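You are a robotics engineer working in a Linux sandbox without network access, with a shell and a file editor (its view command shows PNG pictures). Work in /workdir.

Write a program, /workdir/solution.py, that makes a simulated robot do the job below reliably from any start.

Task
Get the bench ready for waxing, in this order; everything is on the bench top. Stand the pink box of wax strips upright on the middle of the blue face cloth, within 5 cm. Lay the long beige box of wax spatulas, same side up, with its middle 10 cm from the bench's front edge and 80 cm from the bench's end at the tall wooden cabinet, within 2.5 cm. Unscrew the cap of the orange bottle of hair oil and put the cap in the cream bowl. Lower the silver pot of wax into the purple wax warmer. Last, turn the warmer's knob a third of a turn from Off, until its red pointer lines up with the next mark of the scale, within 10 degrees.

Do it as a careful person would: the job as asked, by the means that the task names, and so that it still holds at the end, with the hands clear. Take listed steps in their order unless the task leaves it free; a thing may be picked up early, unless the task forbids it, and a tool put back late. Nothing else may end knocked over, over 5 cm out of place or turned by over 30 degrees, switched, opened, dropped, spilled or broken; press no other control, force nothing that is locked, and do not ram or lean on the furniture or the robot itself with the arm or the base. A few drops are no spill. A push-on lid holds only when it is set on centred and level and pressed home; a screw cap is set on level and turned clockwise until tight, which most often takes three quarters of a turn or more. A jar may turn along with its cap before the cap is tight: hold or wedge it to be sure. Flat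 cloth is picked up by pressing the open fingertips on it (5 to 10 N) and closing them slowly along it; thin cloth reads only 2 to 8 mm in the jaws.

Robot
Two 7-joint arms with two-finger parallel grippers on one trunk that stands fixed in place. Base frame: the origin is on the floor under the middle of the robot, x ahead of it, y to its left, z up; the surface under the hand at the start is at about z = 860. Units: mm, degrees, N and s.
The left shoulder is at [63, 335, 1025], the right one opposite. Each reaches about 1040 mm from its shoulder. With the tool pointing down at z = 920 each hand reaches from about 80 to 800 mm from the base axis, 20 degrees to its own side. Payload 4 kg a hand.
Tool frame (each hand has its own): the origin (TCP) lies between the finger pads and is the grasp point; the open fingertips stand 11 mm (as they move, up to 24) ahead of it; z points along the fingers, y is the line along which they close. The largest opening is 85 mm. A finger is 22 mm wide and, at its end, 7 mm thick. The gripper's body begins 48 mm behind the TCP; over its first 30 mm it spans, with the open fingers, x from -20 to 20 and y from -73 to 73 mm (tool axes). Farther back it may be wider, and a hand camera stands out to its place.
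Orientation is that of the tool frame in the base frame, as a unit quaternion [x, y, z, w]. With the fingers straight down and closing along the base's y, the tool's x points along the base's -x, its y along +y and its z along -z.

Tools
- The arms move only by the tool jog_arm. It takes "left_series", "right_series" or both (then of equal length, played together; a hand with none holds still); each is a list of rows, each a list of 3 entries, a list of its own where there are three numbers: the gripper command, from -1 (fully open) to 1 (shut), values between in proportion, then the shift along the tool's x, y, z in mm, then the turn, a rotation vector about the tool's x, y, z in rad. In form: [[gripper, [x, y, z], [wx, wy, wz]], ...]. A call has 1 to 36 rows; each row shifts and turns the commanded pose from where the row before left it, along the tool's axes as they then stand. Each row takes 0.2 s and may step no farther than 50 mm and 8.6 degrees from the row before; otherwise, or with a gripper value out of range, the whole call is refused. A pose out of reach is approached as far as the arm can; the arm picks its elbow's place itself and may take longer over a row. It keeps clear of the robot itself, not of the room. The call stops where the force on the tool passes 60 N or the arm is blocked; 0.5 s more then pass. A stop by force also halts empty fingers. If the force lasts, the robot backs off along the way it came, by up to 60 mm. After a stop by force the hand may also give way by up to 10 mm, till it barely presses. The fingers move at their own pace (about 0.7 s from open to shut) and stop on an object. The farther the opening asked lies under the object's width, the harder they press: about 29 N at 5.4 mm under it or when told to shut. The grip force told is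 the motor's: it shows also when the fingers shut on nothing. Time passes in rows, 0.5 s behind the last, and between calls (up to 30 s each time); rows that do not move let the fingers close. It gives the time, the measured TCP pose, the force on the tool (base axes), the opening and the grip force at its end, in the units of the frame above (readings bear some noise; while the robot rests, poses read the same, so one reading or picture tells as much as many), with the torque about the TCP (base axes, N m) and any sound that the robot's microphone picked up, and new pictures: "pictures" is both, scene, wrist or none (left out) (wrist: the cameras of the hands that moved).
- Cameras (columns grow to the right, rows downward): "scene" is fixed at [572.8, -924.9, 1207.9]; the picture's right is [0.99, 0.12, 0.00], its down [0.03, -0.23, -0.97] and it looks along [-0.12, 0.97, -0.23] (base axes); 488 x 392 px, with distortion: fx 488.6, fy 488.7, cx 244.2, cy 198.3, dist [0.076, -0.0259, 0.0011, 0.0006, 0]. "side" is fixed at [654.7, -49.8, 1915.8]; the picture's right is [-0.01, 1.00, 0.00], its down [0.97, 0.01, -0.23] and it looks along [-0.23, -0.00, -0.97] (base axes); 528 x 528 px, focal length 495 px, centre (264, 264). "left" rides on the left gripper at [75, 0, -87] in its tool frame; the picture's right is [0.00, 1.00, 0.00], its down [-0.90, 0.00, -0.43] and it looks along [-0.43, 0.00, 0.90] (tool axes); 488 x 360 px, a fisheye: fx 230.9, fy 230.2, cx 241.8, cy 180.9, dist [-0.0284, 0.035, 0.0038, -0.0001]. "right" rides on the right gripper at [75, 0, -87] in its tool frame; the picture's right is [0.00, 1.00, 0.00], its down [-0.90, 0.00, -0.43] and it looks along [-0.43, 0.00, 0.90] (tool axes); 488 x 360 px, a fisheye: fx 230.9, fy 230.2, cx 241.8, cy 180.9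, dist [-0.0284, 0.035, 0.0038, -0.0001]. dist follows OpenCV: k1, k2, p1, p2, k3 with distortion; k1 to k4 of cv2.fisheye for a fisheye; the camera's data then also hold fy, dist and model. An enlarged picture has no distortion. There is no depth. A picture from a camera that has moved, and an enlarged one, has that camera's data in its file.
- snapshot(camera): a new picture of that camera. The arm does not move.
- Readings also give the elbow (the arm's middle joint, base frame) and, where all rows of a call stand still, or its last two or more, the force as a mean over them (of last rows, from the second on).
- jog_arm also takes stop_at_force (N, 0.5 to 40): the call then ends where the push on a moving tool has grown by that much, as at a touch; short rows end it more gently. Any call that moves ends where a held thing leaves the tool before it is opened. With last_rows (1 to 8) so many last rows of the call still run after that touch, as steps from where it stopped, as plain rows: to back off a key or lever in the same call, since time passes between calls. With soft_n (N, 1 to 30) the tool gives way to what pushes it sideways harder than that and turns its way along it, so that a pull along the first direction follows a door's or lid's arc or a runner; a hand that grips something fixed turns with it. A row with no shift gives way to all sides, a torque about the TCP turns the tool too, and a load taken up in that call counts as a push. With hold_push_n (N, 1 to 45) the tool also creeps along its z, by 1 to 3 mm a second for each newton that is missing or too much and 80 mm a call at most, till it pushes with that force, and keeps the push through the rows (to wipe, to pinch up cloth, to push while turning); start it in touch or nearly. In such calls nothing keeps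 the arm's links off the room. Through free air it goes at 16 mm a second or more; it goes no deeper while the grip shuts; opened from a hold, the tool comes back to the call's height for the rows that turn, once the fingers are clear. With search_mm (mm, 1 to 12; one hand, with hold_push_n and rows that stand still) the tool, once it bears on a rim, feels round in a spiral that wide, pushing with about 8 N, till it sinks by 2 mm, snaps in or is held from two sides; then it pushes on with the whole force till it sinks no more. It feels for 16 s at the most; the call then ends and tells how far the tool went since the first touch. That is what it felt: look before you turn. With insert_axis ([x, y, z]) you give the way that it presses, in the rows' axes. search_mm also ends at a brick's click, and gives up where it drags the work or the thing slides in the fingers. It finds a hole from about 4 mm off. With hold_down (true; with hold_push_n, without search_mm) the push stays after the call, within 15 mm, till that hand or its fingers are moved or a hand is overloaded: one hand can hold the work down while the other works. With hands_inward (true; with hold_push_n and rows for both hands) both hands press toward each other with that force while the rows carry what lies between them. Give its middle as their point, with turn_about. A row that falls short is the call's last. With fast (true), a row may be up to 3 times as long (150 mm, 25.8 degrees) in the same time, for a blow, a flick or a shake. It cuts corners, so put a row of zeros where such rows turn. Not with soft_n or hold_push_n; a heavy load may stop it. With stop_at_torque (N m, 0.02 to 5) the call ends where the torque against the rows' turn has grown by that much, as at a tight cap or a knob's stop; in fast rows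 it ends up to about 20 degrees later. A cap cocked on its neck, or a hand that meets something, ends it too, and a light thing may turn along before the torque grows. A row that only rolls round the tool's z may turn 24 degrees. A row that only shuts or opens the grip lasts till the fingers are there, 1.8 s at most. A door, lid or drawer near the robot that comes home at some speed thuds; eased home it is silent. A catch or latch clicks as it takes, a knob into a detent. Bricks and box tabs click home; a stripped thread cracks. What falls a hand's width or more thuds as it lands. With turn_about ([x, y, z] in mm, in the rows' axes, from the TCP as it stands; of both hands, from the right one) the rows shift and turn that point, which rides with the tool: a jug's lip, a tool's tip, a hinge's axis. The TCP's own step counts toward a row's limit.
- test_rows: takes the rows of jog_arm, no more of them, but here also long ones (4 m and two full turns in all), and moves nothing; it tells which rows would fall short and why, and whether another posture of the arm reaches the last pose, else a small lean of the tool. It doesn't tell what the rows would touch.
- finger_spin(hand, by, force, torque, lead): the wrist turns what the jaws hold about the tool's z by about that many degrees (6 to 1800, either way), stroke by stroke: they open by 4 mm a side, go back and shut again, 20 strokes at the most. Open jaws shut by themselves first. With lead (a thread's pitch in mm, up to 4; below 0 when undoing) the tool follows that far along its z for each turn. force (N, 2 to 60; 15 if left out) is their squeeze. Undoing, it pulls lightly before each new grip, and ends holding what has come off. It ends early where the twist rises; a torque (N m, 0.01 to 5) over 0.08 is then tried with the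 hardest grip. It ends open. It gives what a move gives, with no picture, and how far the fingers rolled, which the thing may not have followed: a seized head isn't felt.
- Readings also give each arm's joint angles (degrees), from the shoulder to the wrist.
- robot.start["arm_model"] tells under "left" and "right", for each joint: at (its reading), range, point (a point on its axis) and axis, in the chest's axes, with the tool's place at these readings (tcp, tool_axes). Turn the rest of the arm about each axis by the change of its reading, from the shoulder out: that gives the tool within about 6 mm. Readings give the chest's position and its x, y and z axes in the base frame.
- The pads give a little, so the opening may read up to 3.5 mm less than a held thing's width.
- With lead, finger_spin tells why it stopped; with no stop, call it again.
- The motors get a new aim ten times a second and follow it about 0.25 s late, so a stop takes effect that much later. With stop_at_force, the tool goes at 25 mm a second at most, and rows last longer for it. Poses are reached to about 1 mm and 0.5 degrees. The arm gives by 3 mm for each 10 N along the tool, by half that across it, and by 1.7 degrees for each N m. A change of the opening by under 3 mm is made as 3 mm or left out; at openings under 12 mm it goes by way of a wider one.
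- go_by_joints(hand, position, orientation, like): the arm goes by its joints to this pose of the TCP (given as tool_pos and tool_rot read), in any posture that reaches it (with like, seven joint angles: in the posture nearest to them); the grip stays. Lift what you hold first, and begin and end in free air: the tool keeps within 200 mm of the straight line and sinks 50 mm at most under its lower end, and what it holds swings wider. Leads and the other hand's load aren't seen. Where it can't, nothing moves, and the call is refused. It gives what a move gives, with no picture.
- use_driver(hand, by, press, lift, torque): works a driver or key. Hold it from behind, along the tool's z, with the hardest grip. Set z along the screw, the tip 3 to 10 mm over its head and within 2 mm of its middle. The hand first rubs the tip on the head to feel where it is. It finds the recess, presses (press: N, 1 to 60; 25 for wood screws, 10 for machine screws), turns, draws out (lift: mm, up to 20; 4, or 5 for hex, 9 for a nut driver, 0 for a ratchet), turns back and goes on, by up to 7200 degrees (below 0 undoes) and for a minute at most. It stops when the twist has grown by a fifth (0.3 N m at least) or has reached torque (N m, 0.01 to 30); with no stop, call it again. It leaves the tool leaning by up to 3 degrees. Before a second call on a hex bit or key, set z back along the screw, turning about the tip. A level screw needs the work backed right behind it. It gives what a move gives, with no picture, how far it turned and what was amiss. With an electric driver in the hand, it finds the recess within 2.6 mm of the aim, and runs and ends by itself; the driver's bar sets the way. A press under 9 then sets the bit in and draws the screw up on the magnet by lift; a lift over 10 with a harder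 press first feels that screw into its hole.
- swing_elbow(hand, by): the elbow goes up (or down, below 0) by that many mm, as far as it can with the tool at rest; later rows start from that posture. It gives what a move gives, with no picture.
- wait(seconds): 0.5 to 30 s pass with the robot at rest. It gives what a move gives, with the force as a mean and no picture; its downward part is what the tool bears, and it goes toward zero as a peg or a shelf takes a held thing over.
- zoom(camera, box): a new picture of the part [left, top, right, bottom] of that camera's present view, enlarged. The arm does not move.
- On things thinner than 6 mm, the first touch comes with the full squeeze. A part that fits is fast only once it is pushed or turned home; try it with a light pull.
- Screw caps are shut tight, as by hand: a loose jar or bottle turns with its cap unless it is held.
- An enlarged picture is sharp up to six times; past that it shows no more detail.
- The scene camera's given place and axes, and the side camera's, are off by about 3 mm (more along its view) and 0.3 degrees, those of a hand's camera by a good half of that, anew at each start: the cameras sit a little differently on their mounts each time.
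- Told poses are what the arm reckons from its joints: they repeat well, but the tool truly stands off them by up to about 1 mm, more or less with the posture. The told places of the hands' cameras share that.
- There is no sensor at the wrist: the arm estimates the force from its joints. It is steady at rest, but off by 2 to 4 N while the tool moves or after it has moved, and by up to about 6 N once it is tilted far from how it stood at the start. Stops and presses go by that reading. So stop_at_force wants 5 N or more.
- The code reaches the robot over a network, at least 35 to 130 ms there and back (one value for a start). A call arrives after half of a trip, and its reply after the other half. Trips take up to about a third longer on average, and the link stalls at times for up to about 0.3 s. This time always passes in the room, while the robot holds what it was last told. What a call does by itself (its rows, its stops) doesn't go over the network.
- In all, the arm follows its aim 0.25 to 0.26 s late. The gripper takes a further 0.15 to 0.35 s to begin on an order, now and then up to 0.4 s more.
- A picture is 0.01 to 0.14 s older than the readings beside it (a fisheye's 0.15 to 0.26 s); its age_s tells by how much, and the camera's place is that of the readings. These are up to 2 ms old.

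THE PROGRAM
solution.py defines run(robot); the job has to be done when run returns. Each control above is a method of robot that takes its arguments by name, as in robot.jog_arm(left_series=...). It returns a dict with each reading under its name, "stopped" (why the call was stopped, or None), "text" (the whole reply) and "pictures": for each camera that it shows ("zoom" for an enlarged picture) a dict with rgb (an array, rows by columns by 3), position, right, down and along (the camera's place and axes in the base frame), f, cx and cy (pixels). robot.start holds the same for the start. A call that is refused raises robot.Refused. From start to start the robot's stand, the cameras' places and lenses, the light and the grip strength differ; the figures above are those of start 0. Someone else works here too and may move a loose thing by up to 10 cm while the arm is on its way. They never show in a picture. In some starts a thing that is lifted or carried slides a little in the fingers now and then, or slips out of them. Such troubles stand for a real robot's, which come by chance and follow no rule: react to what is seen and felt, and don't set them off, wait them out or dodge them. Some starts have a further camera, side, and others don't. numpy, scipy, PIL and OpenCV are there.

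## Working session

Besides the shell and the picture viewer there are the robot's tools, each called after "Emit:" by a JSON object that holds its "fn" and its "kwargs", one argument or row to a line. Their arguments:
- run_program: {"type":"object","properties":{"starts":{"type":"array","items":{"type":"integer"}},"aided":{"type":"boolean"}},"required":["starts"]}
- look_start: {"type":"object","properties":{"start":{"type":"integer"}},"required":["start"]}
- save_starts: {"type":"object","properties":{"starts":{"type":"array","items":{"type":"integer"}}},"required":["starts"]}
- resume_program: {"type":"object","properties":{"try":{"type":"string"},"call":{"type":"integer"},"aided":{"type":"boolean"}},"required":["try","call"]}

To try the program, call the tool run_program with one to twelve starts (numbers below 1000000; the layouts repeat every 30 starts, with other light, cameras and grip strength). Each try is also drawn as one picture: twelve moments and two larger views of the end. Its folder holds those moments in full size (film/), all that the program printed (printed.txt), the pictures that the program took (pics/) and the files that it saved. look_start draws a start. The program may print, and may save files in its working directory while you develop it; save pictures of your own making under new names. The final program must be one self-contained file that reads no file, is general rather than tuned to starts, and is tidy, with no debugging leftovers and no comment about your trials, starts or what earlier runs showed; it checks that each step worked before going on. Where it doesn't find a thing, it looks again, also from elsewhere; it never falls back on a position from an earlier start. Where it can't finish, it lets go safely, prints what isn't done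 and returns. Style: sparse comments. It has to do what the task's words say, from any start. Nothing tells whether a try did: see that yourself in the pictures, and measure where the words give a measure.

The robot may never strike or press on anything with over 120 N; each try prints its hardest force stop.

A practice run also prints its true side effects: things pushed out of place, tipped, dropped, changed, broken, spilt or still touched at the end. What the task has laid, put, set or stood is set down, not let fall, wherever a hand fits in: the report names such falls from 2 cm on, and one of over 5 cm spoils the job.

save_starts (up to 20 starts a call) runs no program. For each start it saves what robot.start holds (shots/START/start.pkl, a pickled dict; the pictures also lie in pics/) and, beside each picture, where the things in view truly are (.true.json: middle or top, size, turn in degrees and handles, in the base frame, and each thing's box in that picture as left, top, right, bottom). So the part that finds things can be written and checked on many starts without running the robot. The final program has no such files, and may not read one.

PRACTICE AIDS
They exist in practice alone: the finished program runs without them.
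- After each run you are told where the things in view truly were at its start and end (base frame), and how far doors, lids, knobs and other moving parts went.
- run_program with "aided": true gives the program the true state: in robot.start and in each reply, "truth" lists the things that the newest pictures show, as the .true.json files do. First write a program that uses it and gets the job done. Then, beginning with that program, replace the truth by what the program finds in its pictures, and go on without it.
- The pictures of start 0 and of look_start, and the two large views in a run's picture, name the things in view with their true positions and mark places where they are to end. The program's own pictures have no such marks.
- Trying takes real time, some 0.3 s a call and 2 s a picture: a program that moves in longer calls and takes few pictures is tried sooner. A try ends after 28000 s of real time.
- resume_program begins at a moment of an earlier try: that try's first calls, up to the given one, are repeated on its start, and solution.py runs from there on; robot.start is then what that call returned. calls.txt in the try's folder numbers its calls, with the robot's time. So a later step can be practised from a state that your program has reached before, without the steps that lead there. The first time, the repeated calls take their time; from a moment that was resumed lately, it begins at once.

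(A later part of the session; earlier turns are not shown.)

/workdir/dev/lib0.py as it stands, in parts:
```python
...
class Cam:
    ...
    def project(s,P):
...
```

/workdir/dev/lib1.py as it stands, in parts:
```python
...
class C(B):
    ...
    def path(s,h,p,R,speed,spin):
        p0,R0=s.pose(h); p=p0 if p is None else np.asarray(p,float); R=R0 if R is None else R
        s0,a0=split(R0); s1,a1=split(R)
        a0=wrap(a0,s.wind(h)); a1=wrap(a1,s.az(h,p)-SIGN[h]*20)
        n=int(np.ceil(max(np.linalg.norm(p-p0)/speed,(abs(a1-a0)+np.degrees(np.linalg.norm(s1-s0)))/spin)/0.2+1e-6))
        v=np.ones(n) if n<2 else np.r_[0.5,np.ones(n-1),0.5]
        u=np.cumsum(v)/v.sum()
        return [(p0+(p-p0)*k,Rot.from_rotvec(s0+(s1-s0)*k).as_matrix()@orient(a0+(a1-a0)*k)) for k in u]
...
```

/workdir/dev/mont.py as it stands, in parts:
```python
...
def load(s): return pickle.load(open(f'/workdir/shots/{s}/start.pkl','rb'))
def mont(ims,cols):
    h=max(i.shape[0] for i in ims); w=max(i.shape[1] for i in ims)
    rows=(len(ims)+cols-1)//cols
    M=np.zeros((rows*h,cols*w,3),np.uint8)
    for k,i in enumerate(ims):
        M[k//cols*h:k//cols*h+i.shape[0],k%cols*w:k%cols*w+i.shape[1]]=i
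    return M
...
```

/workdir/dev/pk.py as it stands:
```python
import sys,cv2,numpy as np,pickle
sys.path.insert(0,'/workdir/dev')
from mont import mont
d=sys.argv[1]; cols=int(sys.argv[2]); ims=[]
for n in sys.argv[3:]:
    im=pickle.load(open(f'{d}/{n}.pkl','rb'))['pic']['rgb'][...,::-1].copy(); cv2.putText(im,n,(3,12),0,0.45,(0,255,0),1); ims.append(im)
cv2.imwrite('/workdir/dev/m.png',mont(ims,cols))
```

View /workdir/start0/pics/000_side.png

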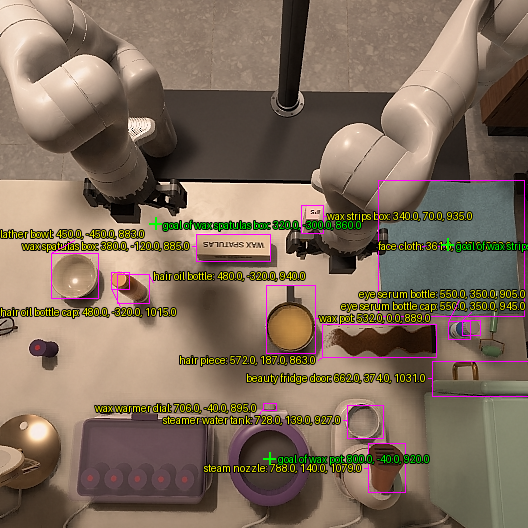

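```bash
cd /workdir; cat dev/mont.py; ls runs/007_start2; python3 dev/pk.py runs/007_start2 3 surveyL surveyR cloth strips_hover0 strips_down strips_held strips_carried strips_set spat_hover0
```

```text
import pickle,cv2,numpy as np,sys
def load(s): return pickle.load(open(f'/workdir/shots/{s}/start.pkl','rb'))
def mont(ims,cols):
    h=max(i.shape[0] for i in ims); w=max(i.shape[1] for i in ims)
    rows=(len(ims)+cols-1)//cols
    M=np.zeros((rows*h,cols*w,3),np.uint8)
    for k,i in enumerate(ims):
        M[k//cols*h:k//cols*h+i.shape[0],k%cols*w:k%cols*w+i.shape[1]]=i
    return M
def save(n,im): cv2.imwrite(n,im[...,::-1])
if __name__=='__main__':
    save('/workdir/dev/m_side.png',mont([load(s)['pictures']['side']['rgb'] for s in [0,1,2,3,5,9]],3))
    save('/workdir/dev/m_scene.png',mont([load(s)['pictures']['scene']['rgb'] for s in [0,1,2,3,5,9,26,30,39]],3))
    save('/workdir/dev/m_hand.png',mont([load(s)['pictures'][c]['rgb'] for s in [0,1,2,5,9,13] for c in ('right','left')],4))
bottle_above.pkl
bottle_open.pkl
bowl.pkl
bowl_done.pkl
bowl_held.pkl
bowl_low.pkl
calls.txt
cap_held.pkl
cap_held_z.pkl
cap_up.pkl
cloth.pkl
film
film.png
hold_in.pkl
hold_pre0.pkl
knob_end.pkl
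knob_end_z.pkl
knob_high.pkl
knob_near.pkl
knob_near_z.pkl
knob_pre.pkl
knob_pre_z.pkl
knob_t0.pkl
knob_t0_z.pkl
knob_t1.pkl
knob_t1_z.pkl
knob_t2.pkl
knob_t2_z.pkl
pics
pot_done.pkl
pot_down.pkl
pot_held.pkl
pot_in.pkl
pot_over.pkl
pot_over_L.pkl
pot_over_z.pkl
pot_pre0.pkl
pot_pre0_z.pkl
printed.txt
solution.py
spat_carried.pkl
spat_down.pkl
spat_hover0.pkl
spat_set.pkl
strips_carried.pkl
strips_down.pkl
strips_held.pkl
strips_hover0.pkl
strips_set.pkl
surveyL.pkl
surveyR.pkl
warmer.pkl
warmer_z.pkl
```

View /workdir/dev/m.png

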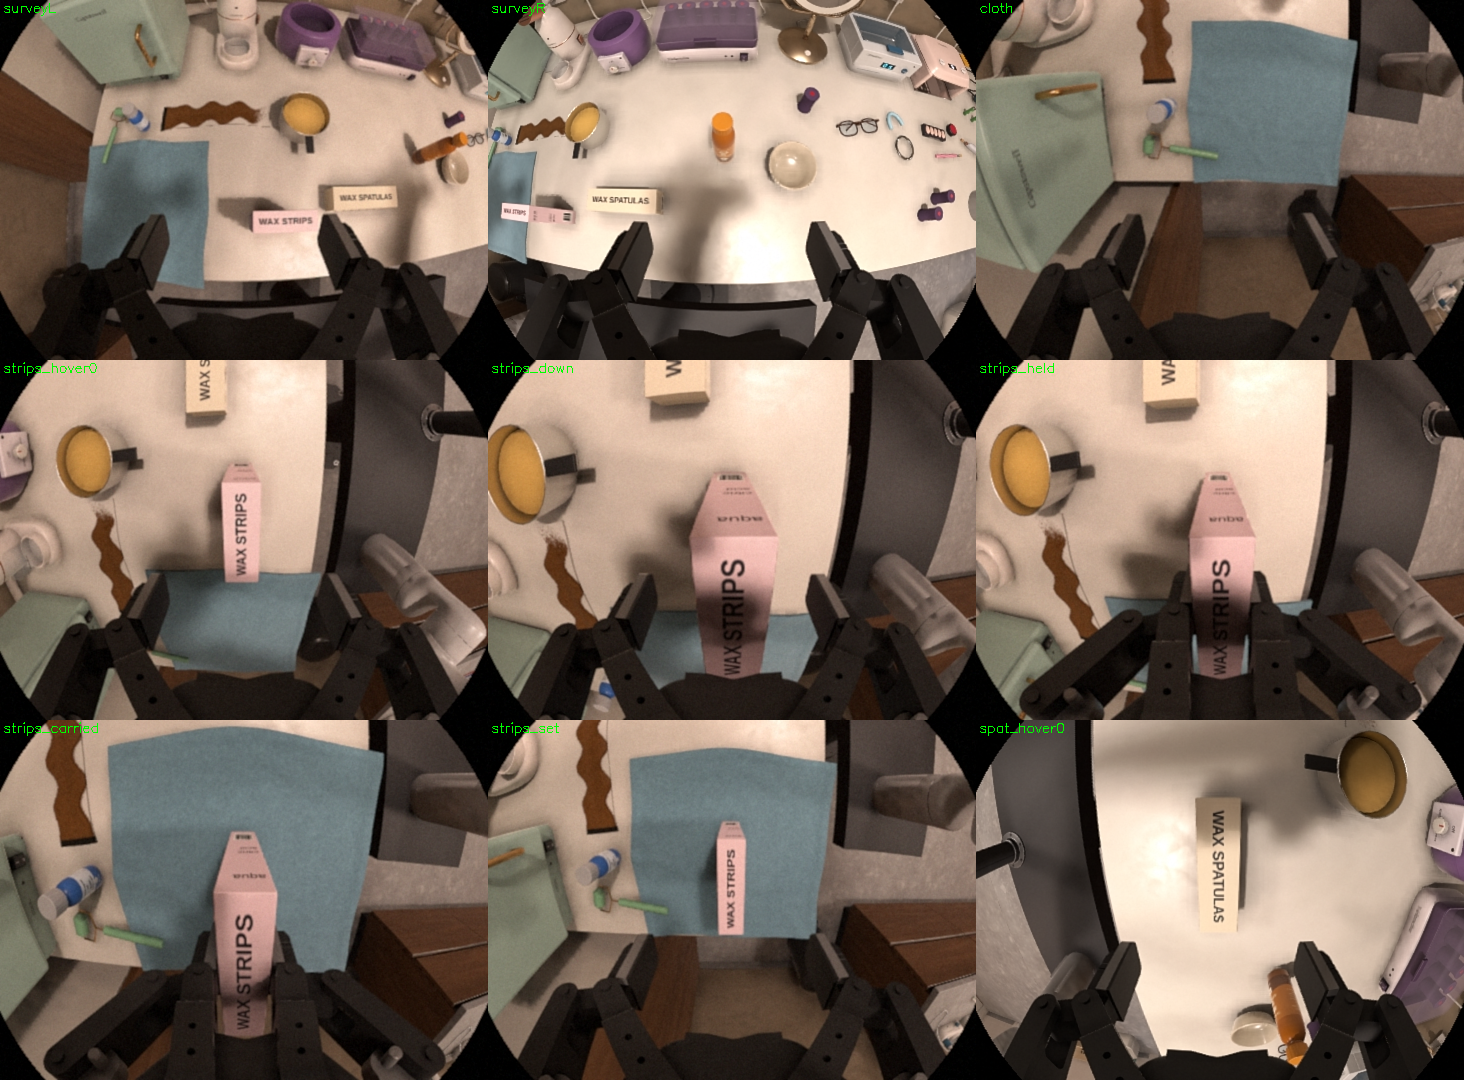

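```bash
cd /workdir; cat > dev/pa.py <<'E'
import sys,cv2,numpy as np,pickle,glob,os
sys.path.insert(0,'/workdir/dev')
from mont import mont
# pa.py cols glob name...
cols=int(sys.argv[1]); ims=[]
for n in sys.argv[3:]:
  for d in sorted(glob.glob(sys.argv[2])):
    f=f'{d}/{n}.pkl'
    if not os.path.exists(f): continue
    im=pickle.load(open(f,'rb'))['pic']['rgb'][...,::-1].copy(); cv2.putText(im,os.path.basename(d)+' '+n,(3,12),0,0.45,(0,255,0),1); ims.append(im)
cv2.imwrite('/workdir/dev/m.png',mont(ims,cols))
E
python3 dev/pa.py 4 'runs/007*' surveyL surveyR; cp dev/m.png dev/m1.png; python3 dev/pk.py runs/007_start4 4 spat_down spat_carried spat_set bowl bottle_above hold_pre0 hold_in cap_held cap_up bowl_held bowl_low bowl_done bottle_open warmer pot_pre0 pot_in; cp dev/m.png dev/m2.png
```

```text
(no output)
```

View /workdir/dev/m1.png

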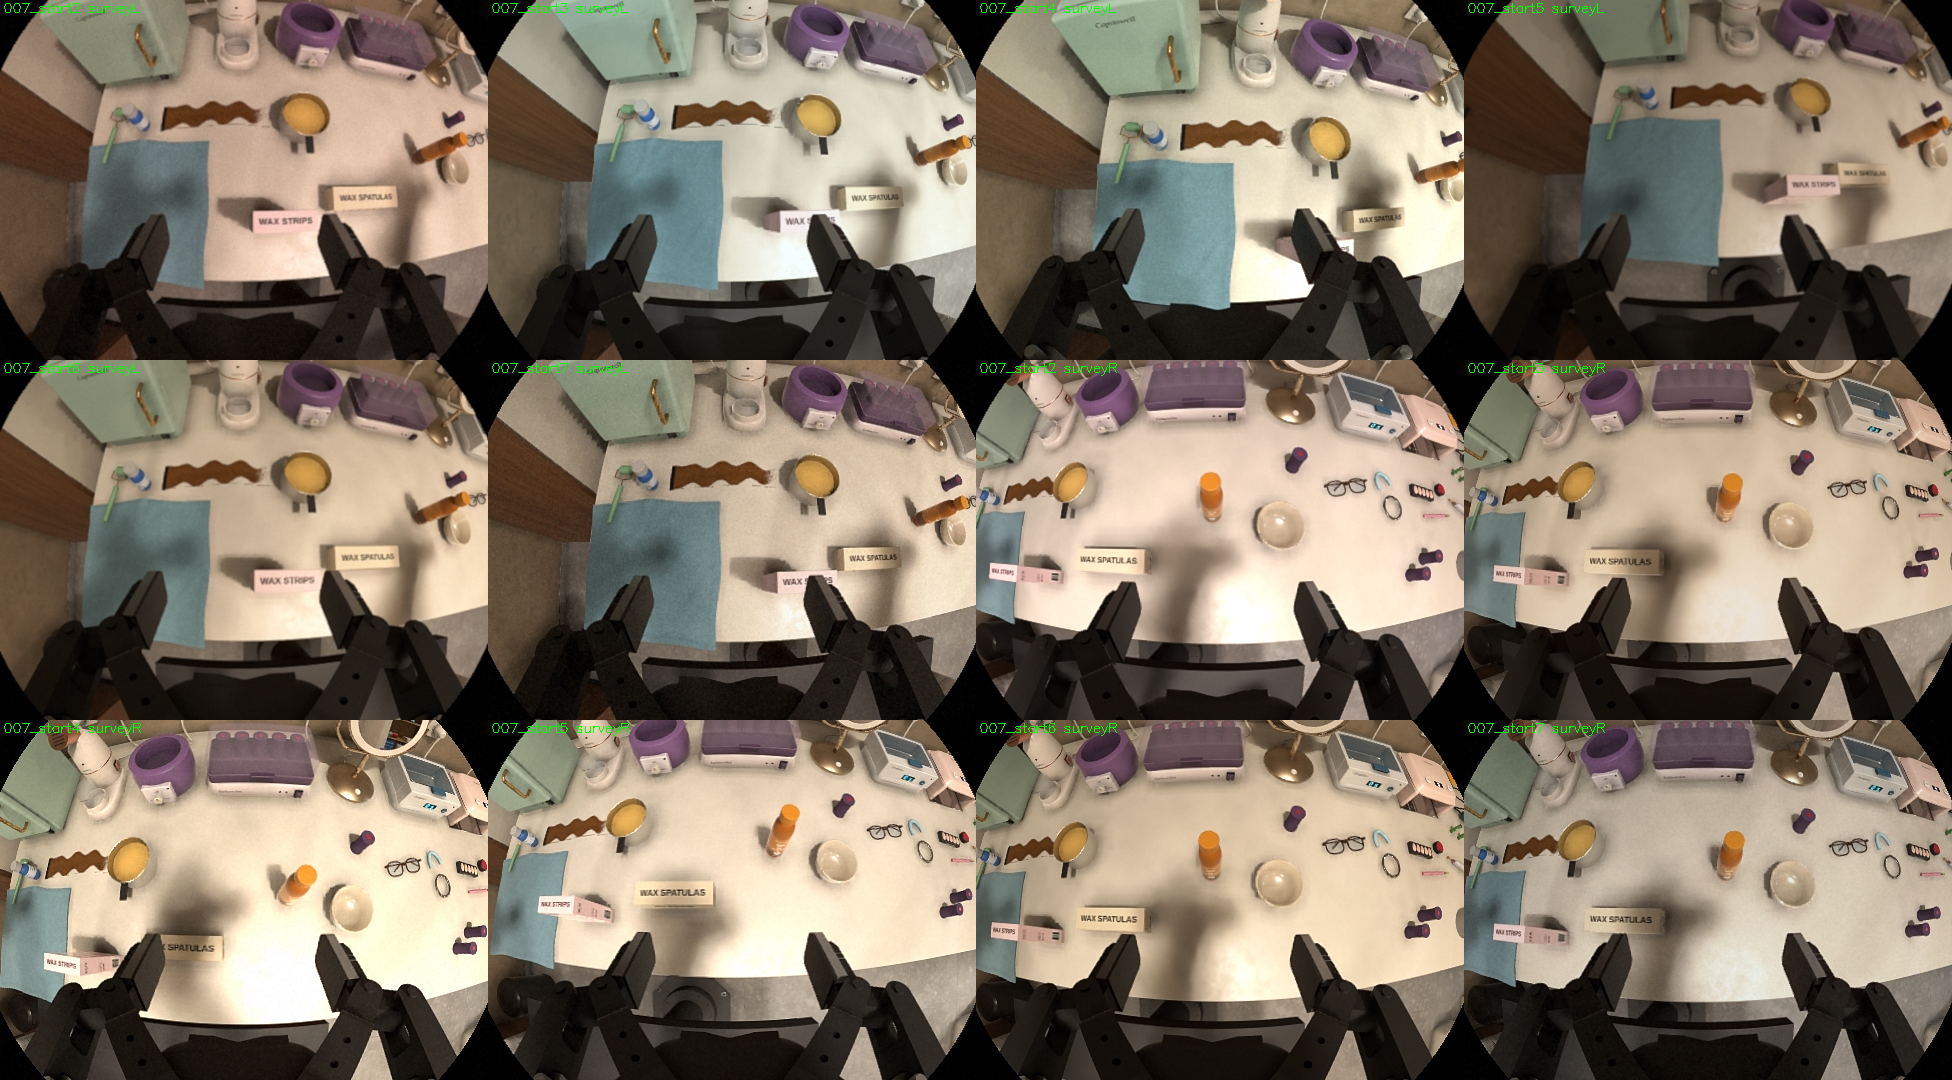

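View /workdir/dev/m2.png

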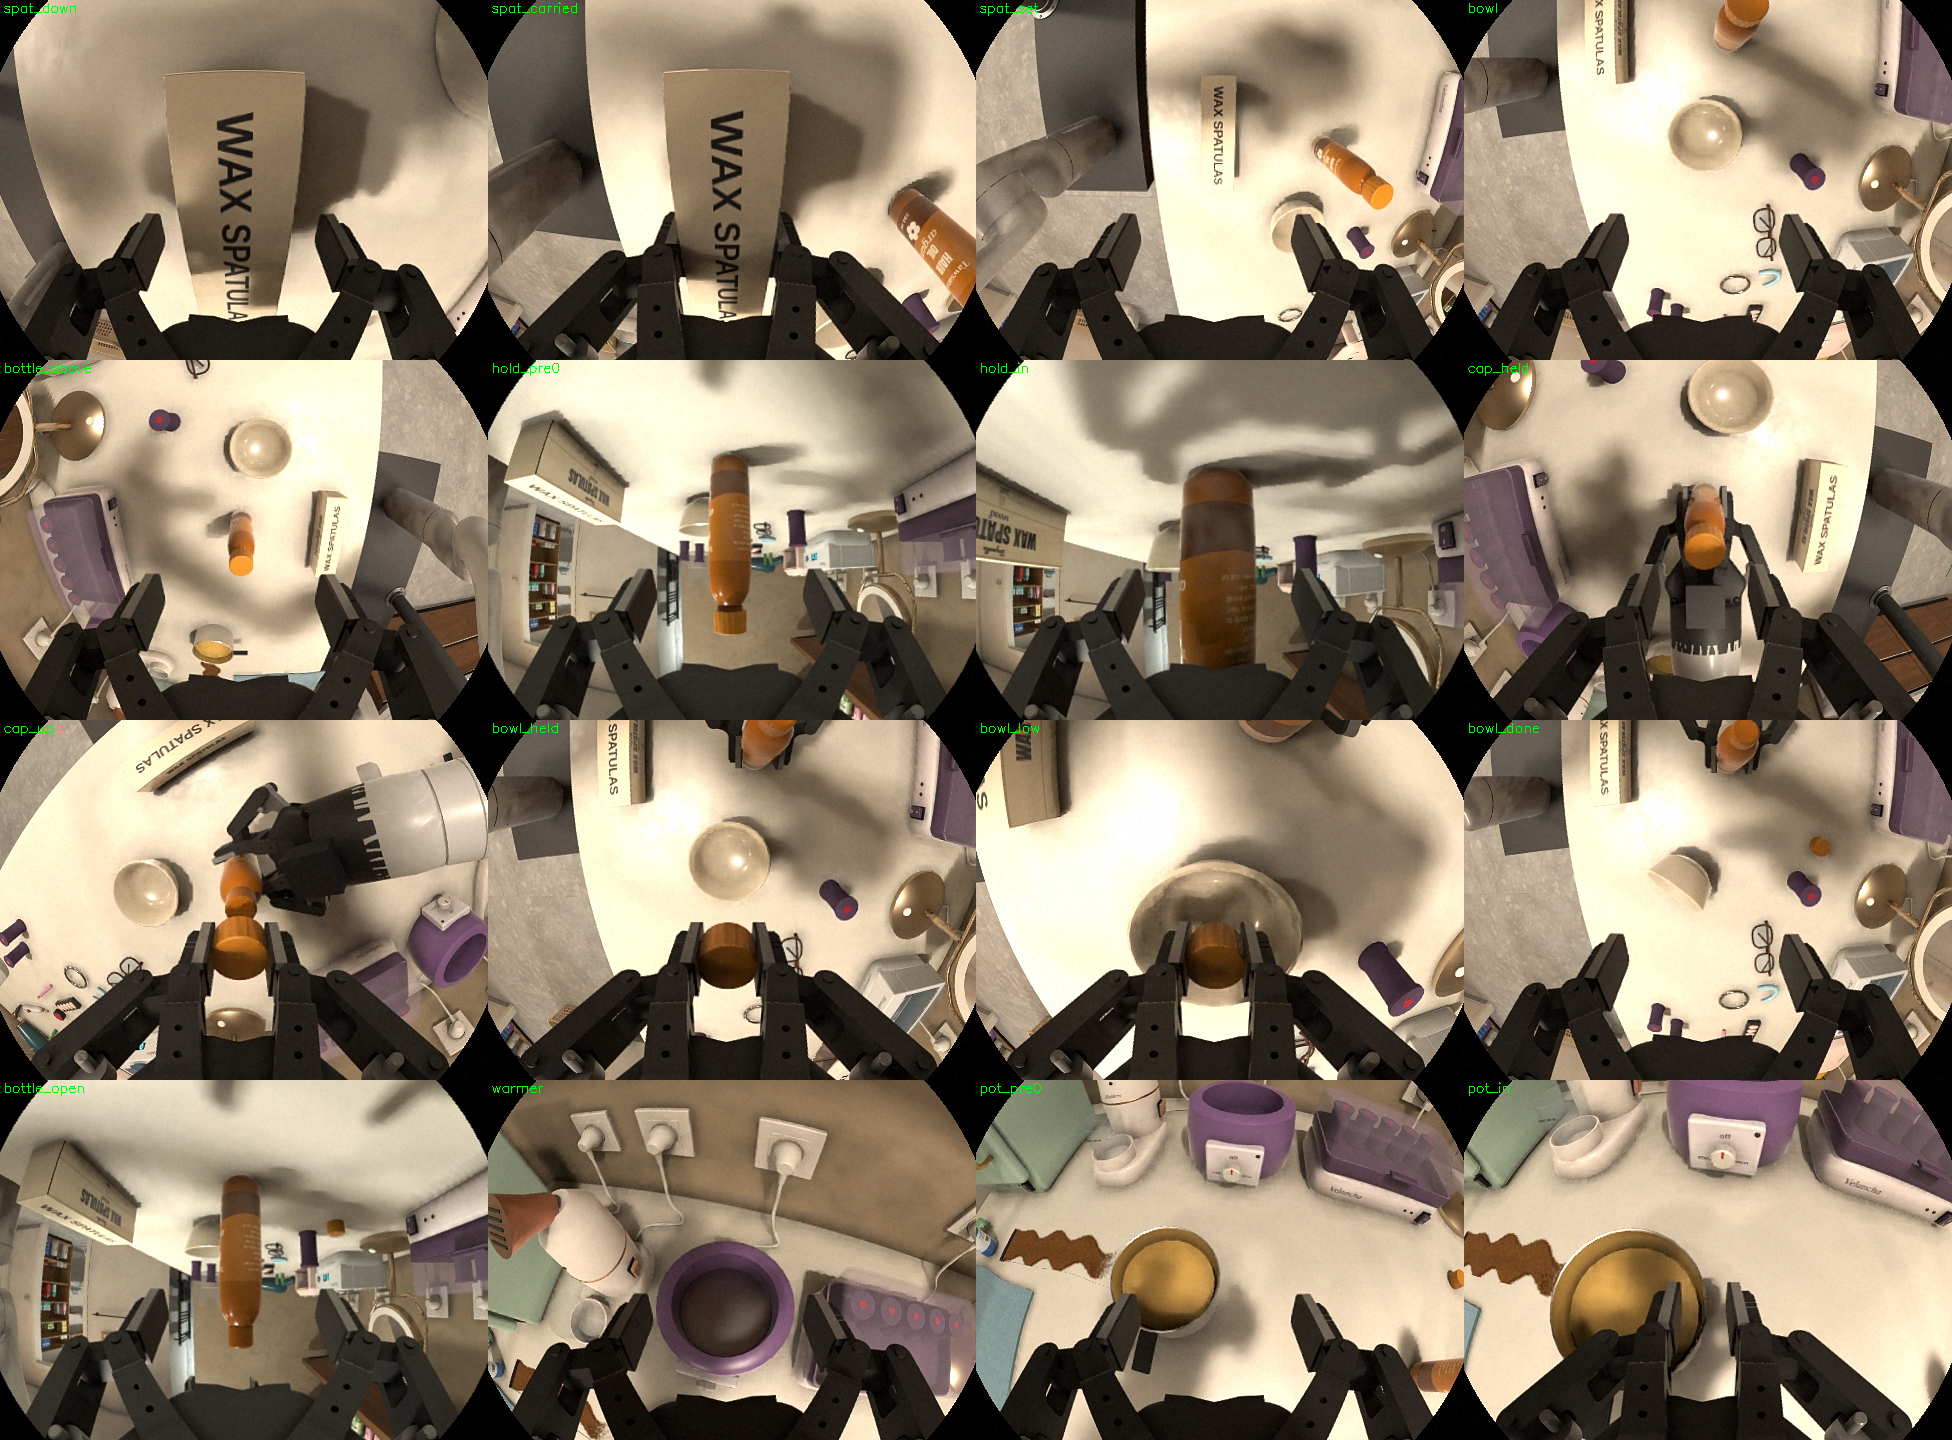

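```bash
cd /workdir; python3 dev/pk.py runs/007_start4 4 pot_held pot_over pot_over_L pot_down pot_done knob_high knob_pre knob_near knob_t0 knob_end; cp dev/m.png dev/m1.png;  python3 dev/pk.py runs/007_start5 4 warmer_z pot_pre0_z pot_over_z knob_pre_z knob_near_z knob_t0_z knob_t2_z knob_end_z; cp dev/m.png dev/m2.png
```

```text
(no output)
```

View /workdir/dev/m1.png

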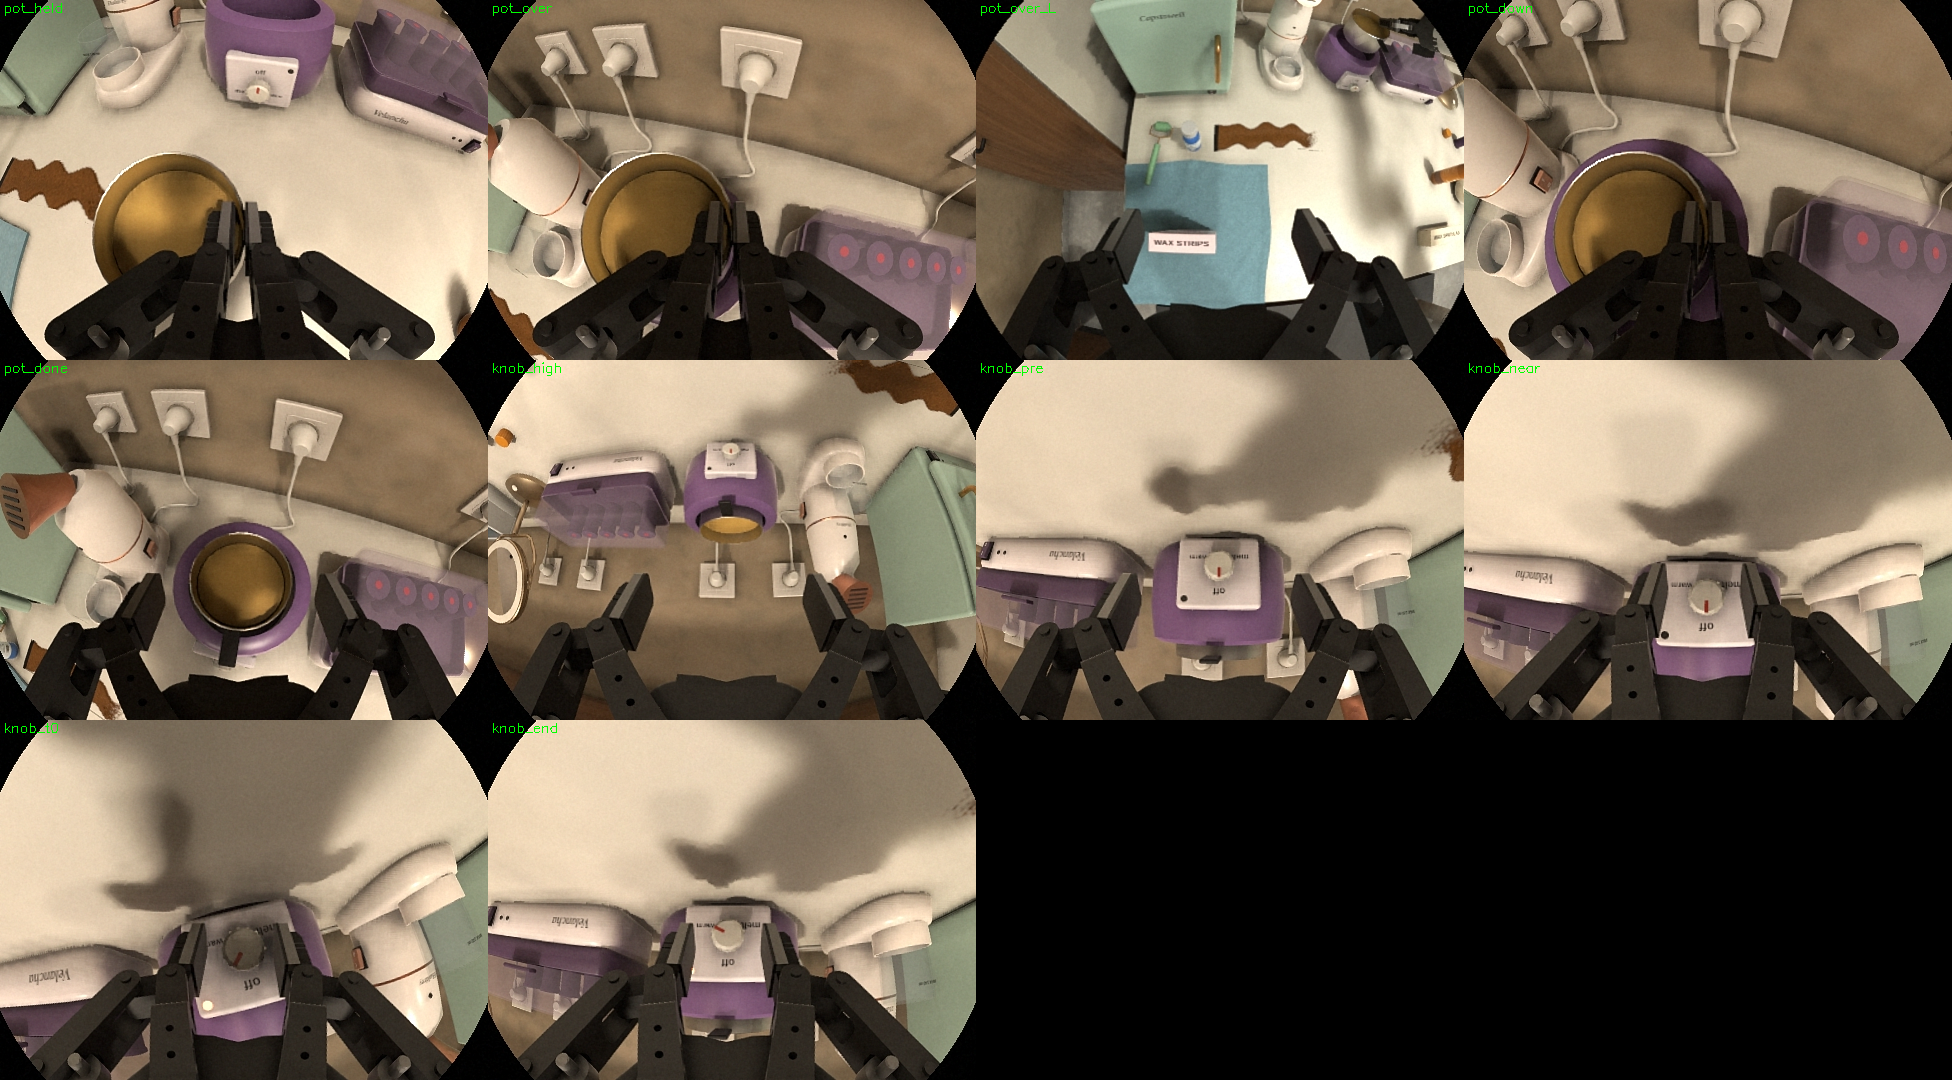

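View /workdir/dev/m2.png

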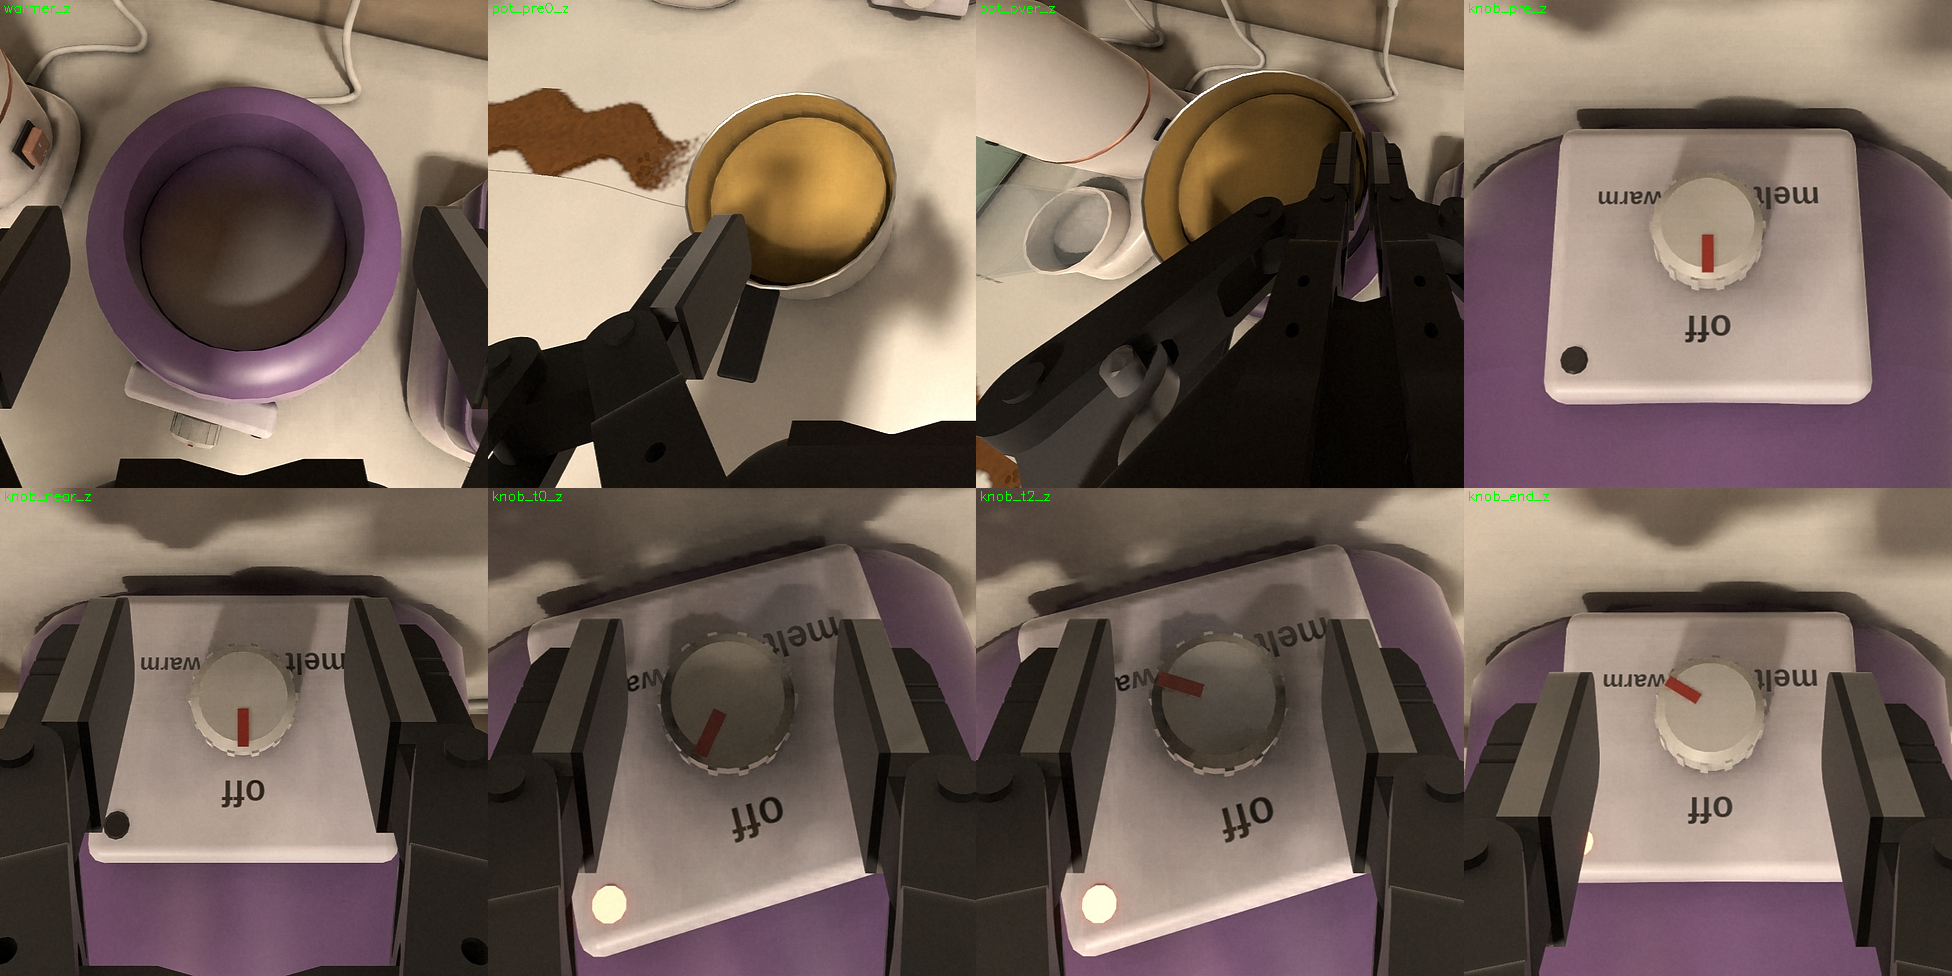

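```bash
cd /workdir; cat > dev/col.py <<'E'
import sys,glob,pickle,numpy as np,cv2
exec(open('/workdir/dev/lib0.py').read())
np.set_printoptions(suppress=True,precision=2,linewidth=200)
def samp(c,P):
    u=c.project(P); H,W=c.rgb.shape[:2]
    ok=(u[:,0]>2)&(u[:,0]<W-3)&(u[:,1]>2)&(u[:,1]<H-3)
    v=c.rgb[np.round(u[ok,1]).astype(int),np.round(u[ok,0]).astype(int)].astype(float)
    return v
def grid(c,sx,sy,z):
    X,Y=np.meshgrid(np.linspace(-sx,sx,15),np.linspace(-sy,sy,15)); return np.c_[c[0]+X.ravel(),c[1]+Y.ravel(),np.full(X.size,z)]
def ch(v):
    l=np.log(v+8); return np.array([np.median(l[:,0]-l[:,1]),np.median(l[:,2]-l[:,1]),np.median(l[:,1])])
for d in sorted(glob.glob('/workdir/runs/007*')):
  for n in ['surveyL','surveyR']:
    D=pickle.load(open(f'{d}/{n}.pkl','rb')); c=Cam(D['pic']); T=D['T']; off=np.array(T['grooming bench front']['top'])-[345,-470,860]
    b=samp(c,grid(off+[450,-150,0],200,400,860)); g=b[:,1]; b=b[(g>np.percentile(g,40))&(b.max(1)<250)]; B0=ch(b)
    out=f'{d[-1]}{n[-1]} bench {np.median(b,0)} '
    for nm,p,sx,sy,z in [('pink',[340,70],13,40,1010),('beige',[380,-120],20,70,910),('cloth',[361,349],100,100,865),('cap',[480,-320],7,7,1025),('bowl',[450,-450],25,25,890),('wax',[549,0],20,20,900),('purple',[745,-40],3,30,950),('hair',[570,200],8,40,865)]:
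        v=samp(c,grid(off+[*p,0],sx,sy,z))
        if len(v)<20: continue
        v=v[v[:,1]>=np.percentile(v[:,1],50)]
        out+=f'{nm} {ch(v)-B0} '
    print(out)
E
python3 dev/col.py; python3 - <<'E'
import pickle,numpy as np
for s in range(0,40):
    S=pickle.load(open(f'/workdir/shots/{s}/start.pkl','rb'))
    if s<16 or s>=30 and s<34: print(s,np.round(S['left_tool_pos']).astype(int),np.round(S['left_joint angles']).astype(int),np.round(S['right_tool_pos']).astype(int),np.round(S['right_joint angles']).astype(int))
print([ (j) for j in S['arm_model']['right']['range']])
E
```

```text
2L bench [222. 189. 166.] pink [0.05 0.07 0.08] beige [ 0.01 -0.06  0.09] cloth [-0.26  0.13 -0.63] cap [ 0.36 -0.83 -0.37] bowl [ 0.03 -0.06 -0.15] wax [ 0.17 -0.5  -0.19] purple [ 0.22  0.38 -0.73] hair [ 0.37 -0.53 -1.21] 
2R bench [236. 211. 190.] pink [-0.01  0.08  0.09] beige [-0.04 -0.06  0.12] cloth [-0.22  0.12 -0.35] cap [ 0.38 -0.96 -0.35] bowl [ 0.04 -0.06 -0.11] wax [ 0.17 -0.52 -0.19] purple [ 0.23  0.39 -0.74] hair [ 0.35 -0.48 -1.17] 
3L bench [228.  223.5 203.5] pink [0.01 0.08 0.06] beige [ 0.   -0.04  0.06] cloth [-0.26  0.13 -0.48] cap [ 0.35 -0.85 -0.36] bowl [ 0.03 -0.05 -0.06] wax [ 0.17 -0.5  -0.2 ] purple [ 0.21  0.35 -0.61] hair [ 0.38 -0.54 -1.21] 
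3R bench [215. 192. 165.] pink [0.03 0.08 0.05] beige [ 0.01 -0.05  0.04] cloth [-0.21  0.12 -0.42] cap [ 0.37 -0.98 -0.36] bowl [ 0.04 -0.06 -0.09] wax [ 0.18 -0.52 -0.23] purple [ 0.26  0.41 -0.78] hair [ 0.37 -0.51 -1.2 ] 
4L bench [230.5 220.  192.5] pink [-0.    0.02 -1.6 ] beige [ 0.04 -0.07 -0.14] cloth [-0.27  0.13 -0.35] bowl [ 0.03 -0.05  0.01] wax [ 0.17 -0.49 -0.15] purple [ 0.2   0.34 -0.64] hair [ 0.37 -0.54 -1.11] 
4R bench [239.  215.5 185. ] pink [-0.09  0.08  0.16] beige [ 0.06 -0.09 -0.46] cloth [-0.23  0.12 -0.29] cap [ 0.31 -0.88 -0.25] bowl [ 0.03 -0.06  0.01] wax [ 0.17 -0.51 -0.14] purple [ 0.21  0.37 -0.66] hair [ 0.35 -0.53 -1.07] 
5L bench [192. 171. 148.] pink [0.04 0.07 0.07] beige [ 0.03 -0.06 -0.02] cloth [-0.27  0.13 -0.46] cap [ 0.3  -0.51 -0.34] bowl [ 0.02 -0.04 -0.05] wax [ 0.17 -0.51 -0.26] purple [ 0.23  0.39 -0.82] hair [ 0.39 -0.6  -1.26] 
5R bench [239. 217. 189.] pink [-0.05  0.08  0.12] beige [ 0.02 -0.06  0.03] cloth [-0.23  0.12 -0.36] cap [ 0.37 -0.99 -0.35] bowl [ 0.04 -0.06 -0.09] wax [ 0.17 -0.52 -0.2 ] purple [ 0.24  0.41 -0.74] hair [ 0.36 -0.52 -1.13] 
6L bench [222. 197. 167.] pink [0.03 0.08 0.1 ] beige [-0.   -0.05  0.12] cloth [-0.26  0.13 -0.6 ] cap [ 0.36 -0.92 -0.35] bowl [ 0.03 -0.05 -0.06] wax [ 0.17 -0.51 -0.22] purple [ 0.2   0.35 -0.67] hair [ 0.38 -0.57 -1.21] 
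6R bench [217.5 195.  164.5] pink [0.06 0.08 0.02] beige [ 0.01 -0.06  0.08] cloth [-0.21  0.11 -0.42] cap [ 0.38 -0.98 -0.37] bowl [ 0.04 -0.06 -0.05] wax [ 0.17 -0.52 -0.26] purple [ 0.24  0.41 -0.81] hair [ 0.36 -0.51 -1.22] 
7L bench [225. 204. 178.] pink [0.02 0.08 0.07] beige [ 0.01 -0.05  0.07] cloth [-0.26  0.13 -0.54] cap [ 0.31 -0.64 -0.33] bowl [ 0.03 -0.05 -0.07] wax [ 0.18 -0.5  -0.22] purple [ 0.24  0.4  -0.77] hair [ 0.38 -0.55 -1.2 ] 
7R bench [201. 186. 166.] pink [0.05 0.07 0.06] beige [ 0.01 -0.06  0.06] cloth [-0.21  0.11 -0.44] cap [ 0.37 -0.98 -0.37] bowl [ 0.04 -0.06 -0.09] wax [ 0.18 -0.52 -0.24] purple [ 0.24  0.41 -0.83] hair [ 0.35 -0.5  -1.19] 
0 [ 457   52 1152] [ 31  25  -7  56   3 100 143] [ 387 -249 1152] [-49  22 -91  82  22  98 140]
1 [ 370   68 1152] [ 32  13 -10  72   2  95 138] [ 392 -240 1174] [126 -17  89  80  18 100 146]
2 [ 346  148 1223] [ 30   5  -2  68   0 106 147] [ 401 -225 1152] [-35  15 -70  79  14  95 148]
3 [ 355  124 1152] [ 27   6  -9  80   1  93 144] [ 332 -177 1209] [ 28   1  -1  76   0 103 151]
4 [ 368   79 1152] [ 39  11   1  74   0  94 141] [ 312 -210 1234] [ 91  -8  55  76   7 108 146]
5 [ 363   99 1152] [ 38   9   1  77   0  94 143] [ 304 -222 1237] [ 83  -9  48  76   7 110 147]
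6 [ 346  148 1178] [ 27   4  -6  78   0  98 147] [ 350 -138 1221] [ 32   6  -1  68   0 106 147]
7 [ 369   74 1152] [ 38  12  -3  73   1  95 140] [ 310 -213 1204] [ 82  -8  47  83   6 103 146]
8 [ 361  107 1152] [ 36   8  -1  78   0  94 144] [ 355 -292 1183] [ 92 -13  68  85  12 100 157]
9 [ 373   49 1218] [ 40  17  -3  55   1 108 138] [ 393 -240 1152] [-45  21 -88  81  22  97 141]
10 [ 347  146 1180] [ 26   4  -8  78   1  98 147] [ 357 -119 1152] [ 34   7  -1  80   0  93 145]
11 [ 364   92 1152] [ 37  10  -1  76   0  94 142] [ 418 -191 1152] [ -8  13 -38  75   8  94 151]
12 [ 370   66 1152] [ 41  13   2  72   0  95 140] [ 399 -229 1180] [132 -19  91  78  19 101 143]
13 [ 456   59 1151] [ 29  24  -9  57   4 100 143] [ 429 -334 1153] [121 -33  79  80  33 104 145]
14 [ 351  136 1201] [ 34   6   1  72   0 102 147] [ 349 -141 1181] [ 33   5   0  77   0  98 147]
15 [ 363  101 1152] [ 32   9  -6  77   1  94 142] [ 402 -222 1152] [-34  16 -69  79  14  95 147]
30 [ 372   59 1152] [ 39  14  -2  71   1  95 139] [ 292 -237 1228] [ 75 -11  40  80   8 108 147]
31 [ 363  101 1152] [ 36   9  -1  77   0  94 143] [ 366 -280 1193] [100 -11  76  81  11 102 158]
32 [ 345  151 1208] [ 26   4  -7  72   1 103 147] [ 357 -119 1152] [ 30   7  -6  80   1  93 144]
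33 [ 356  123 1179] [ 28   7  -8  74   1  98 144] [ 338 -166 1216] [ 32   2   1  73   0 105 150]
[[-175.0, 175.0], [-126.0, 126.0], [-175.0, 175.0], [2.0, 145.0], [-175.0, 175.0], [-117.0, 117.0], [-175.0, 175.0]]
```

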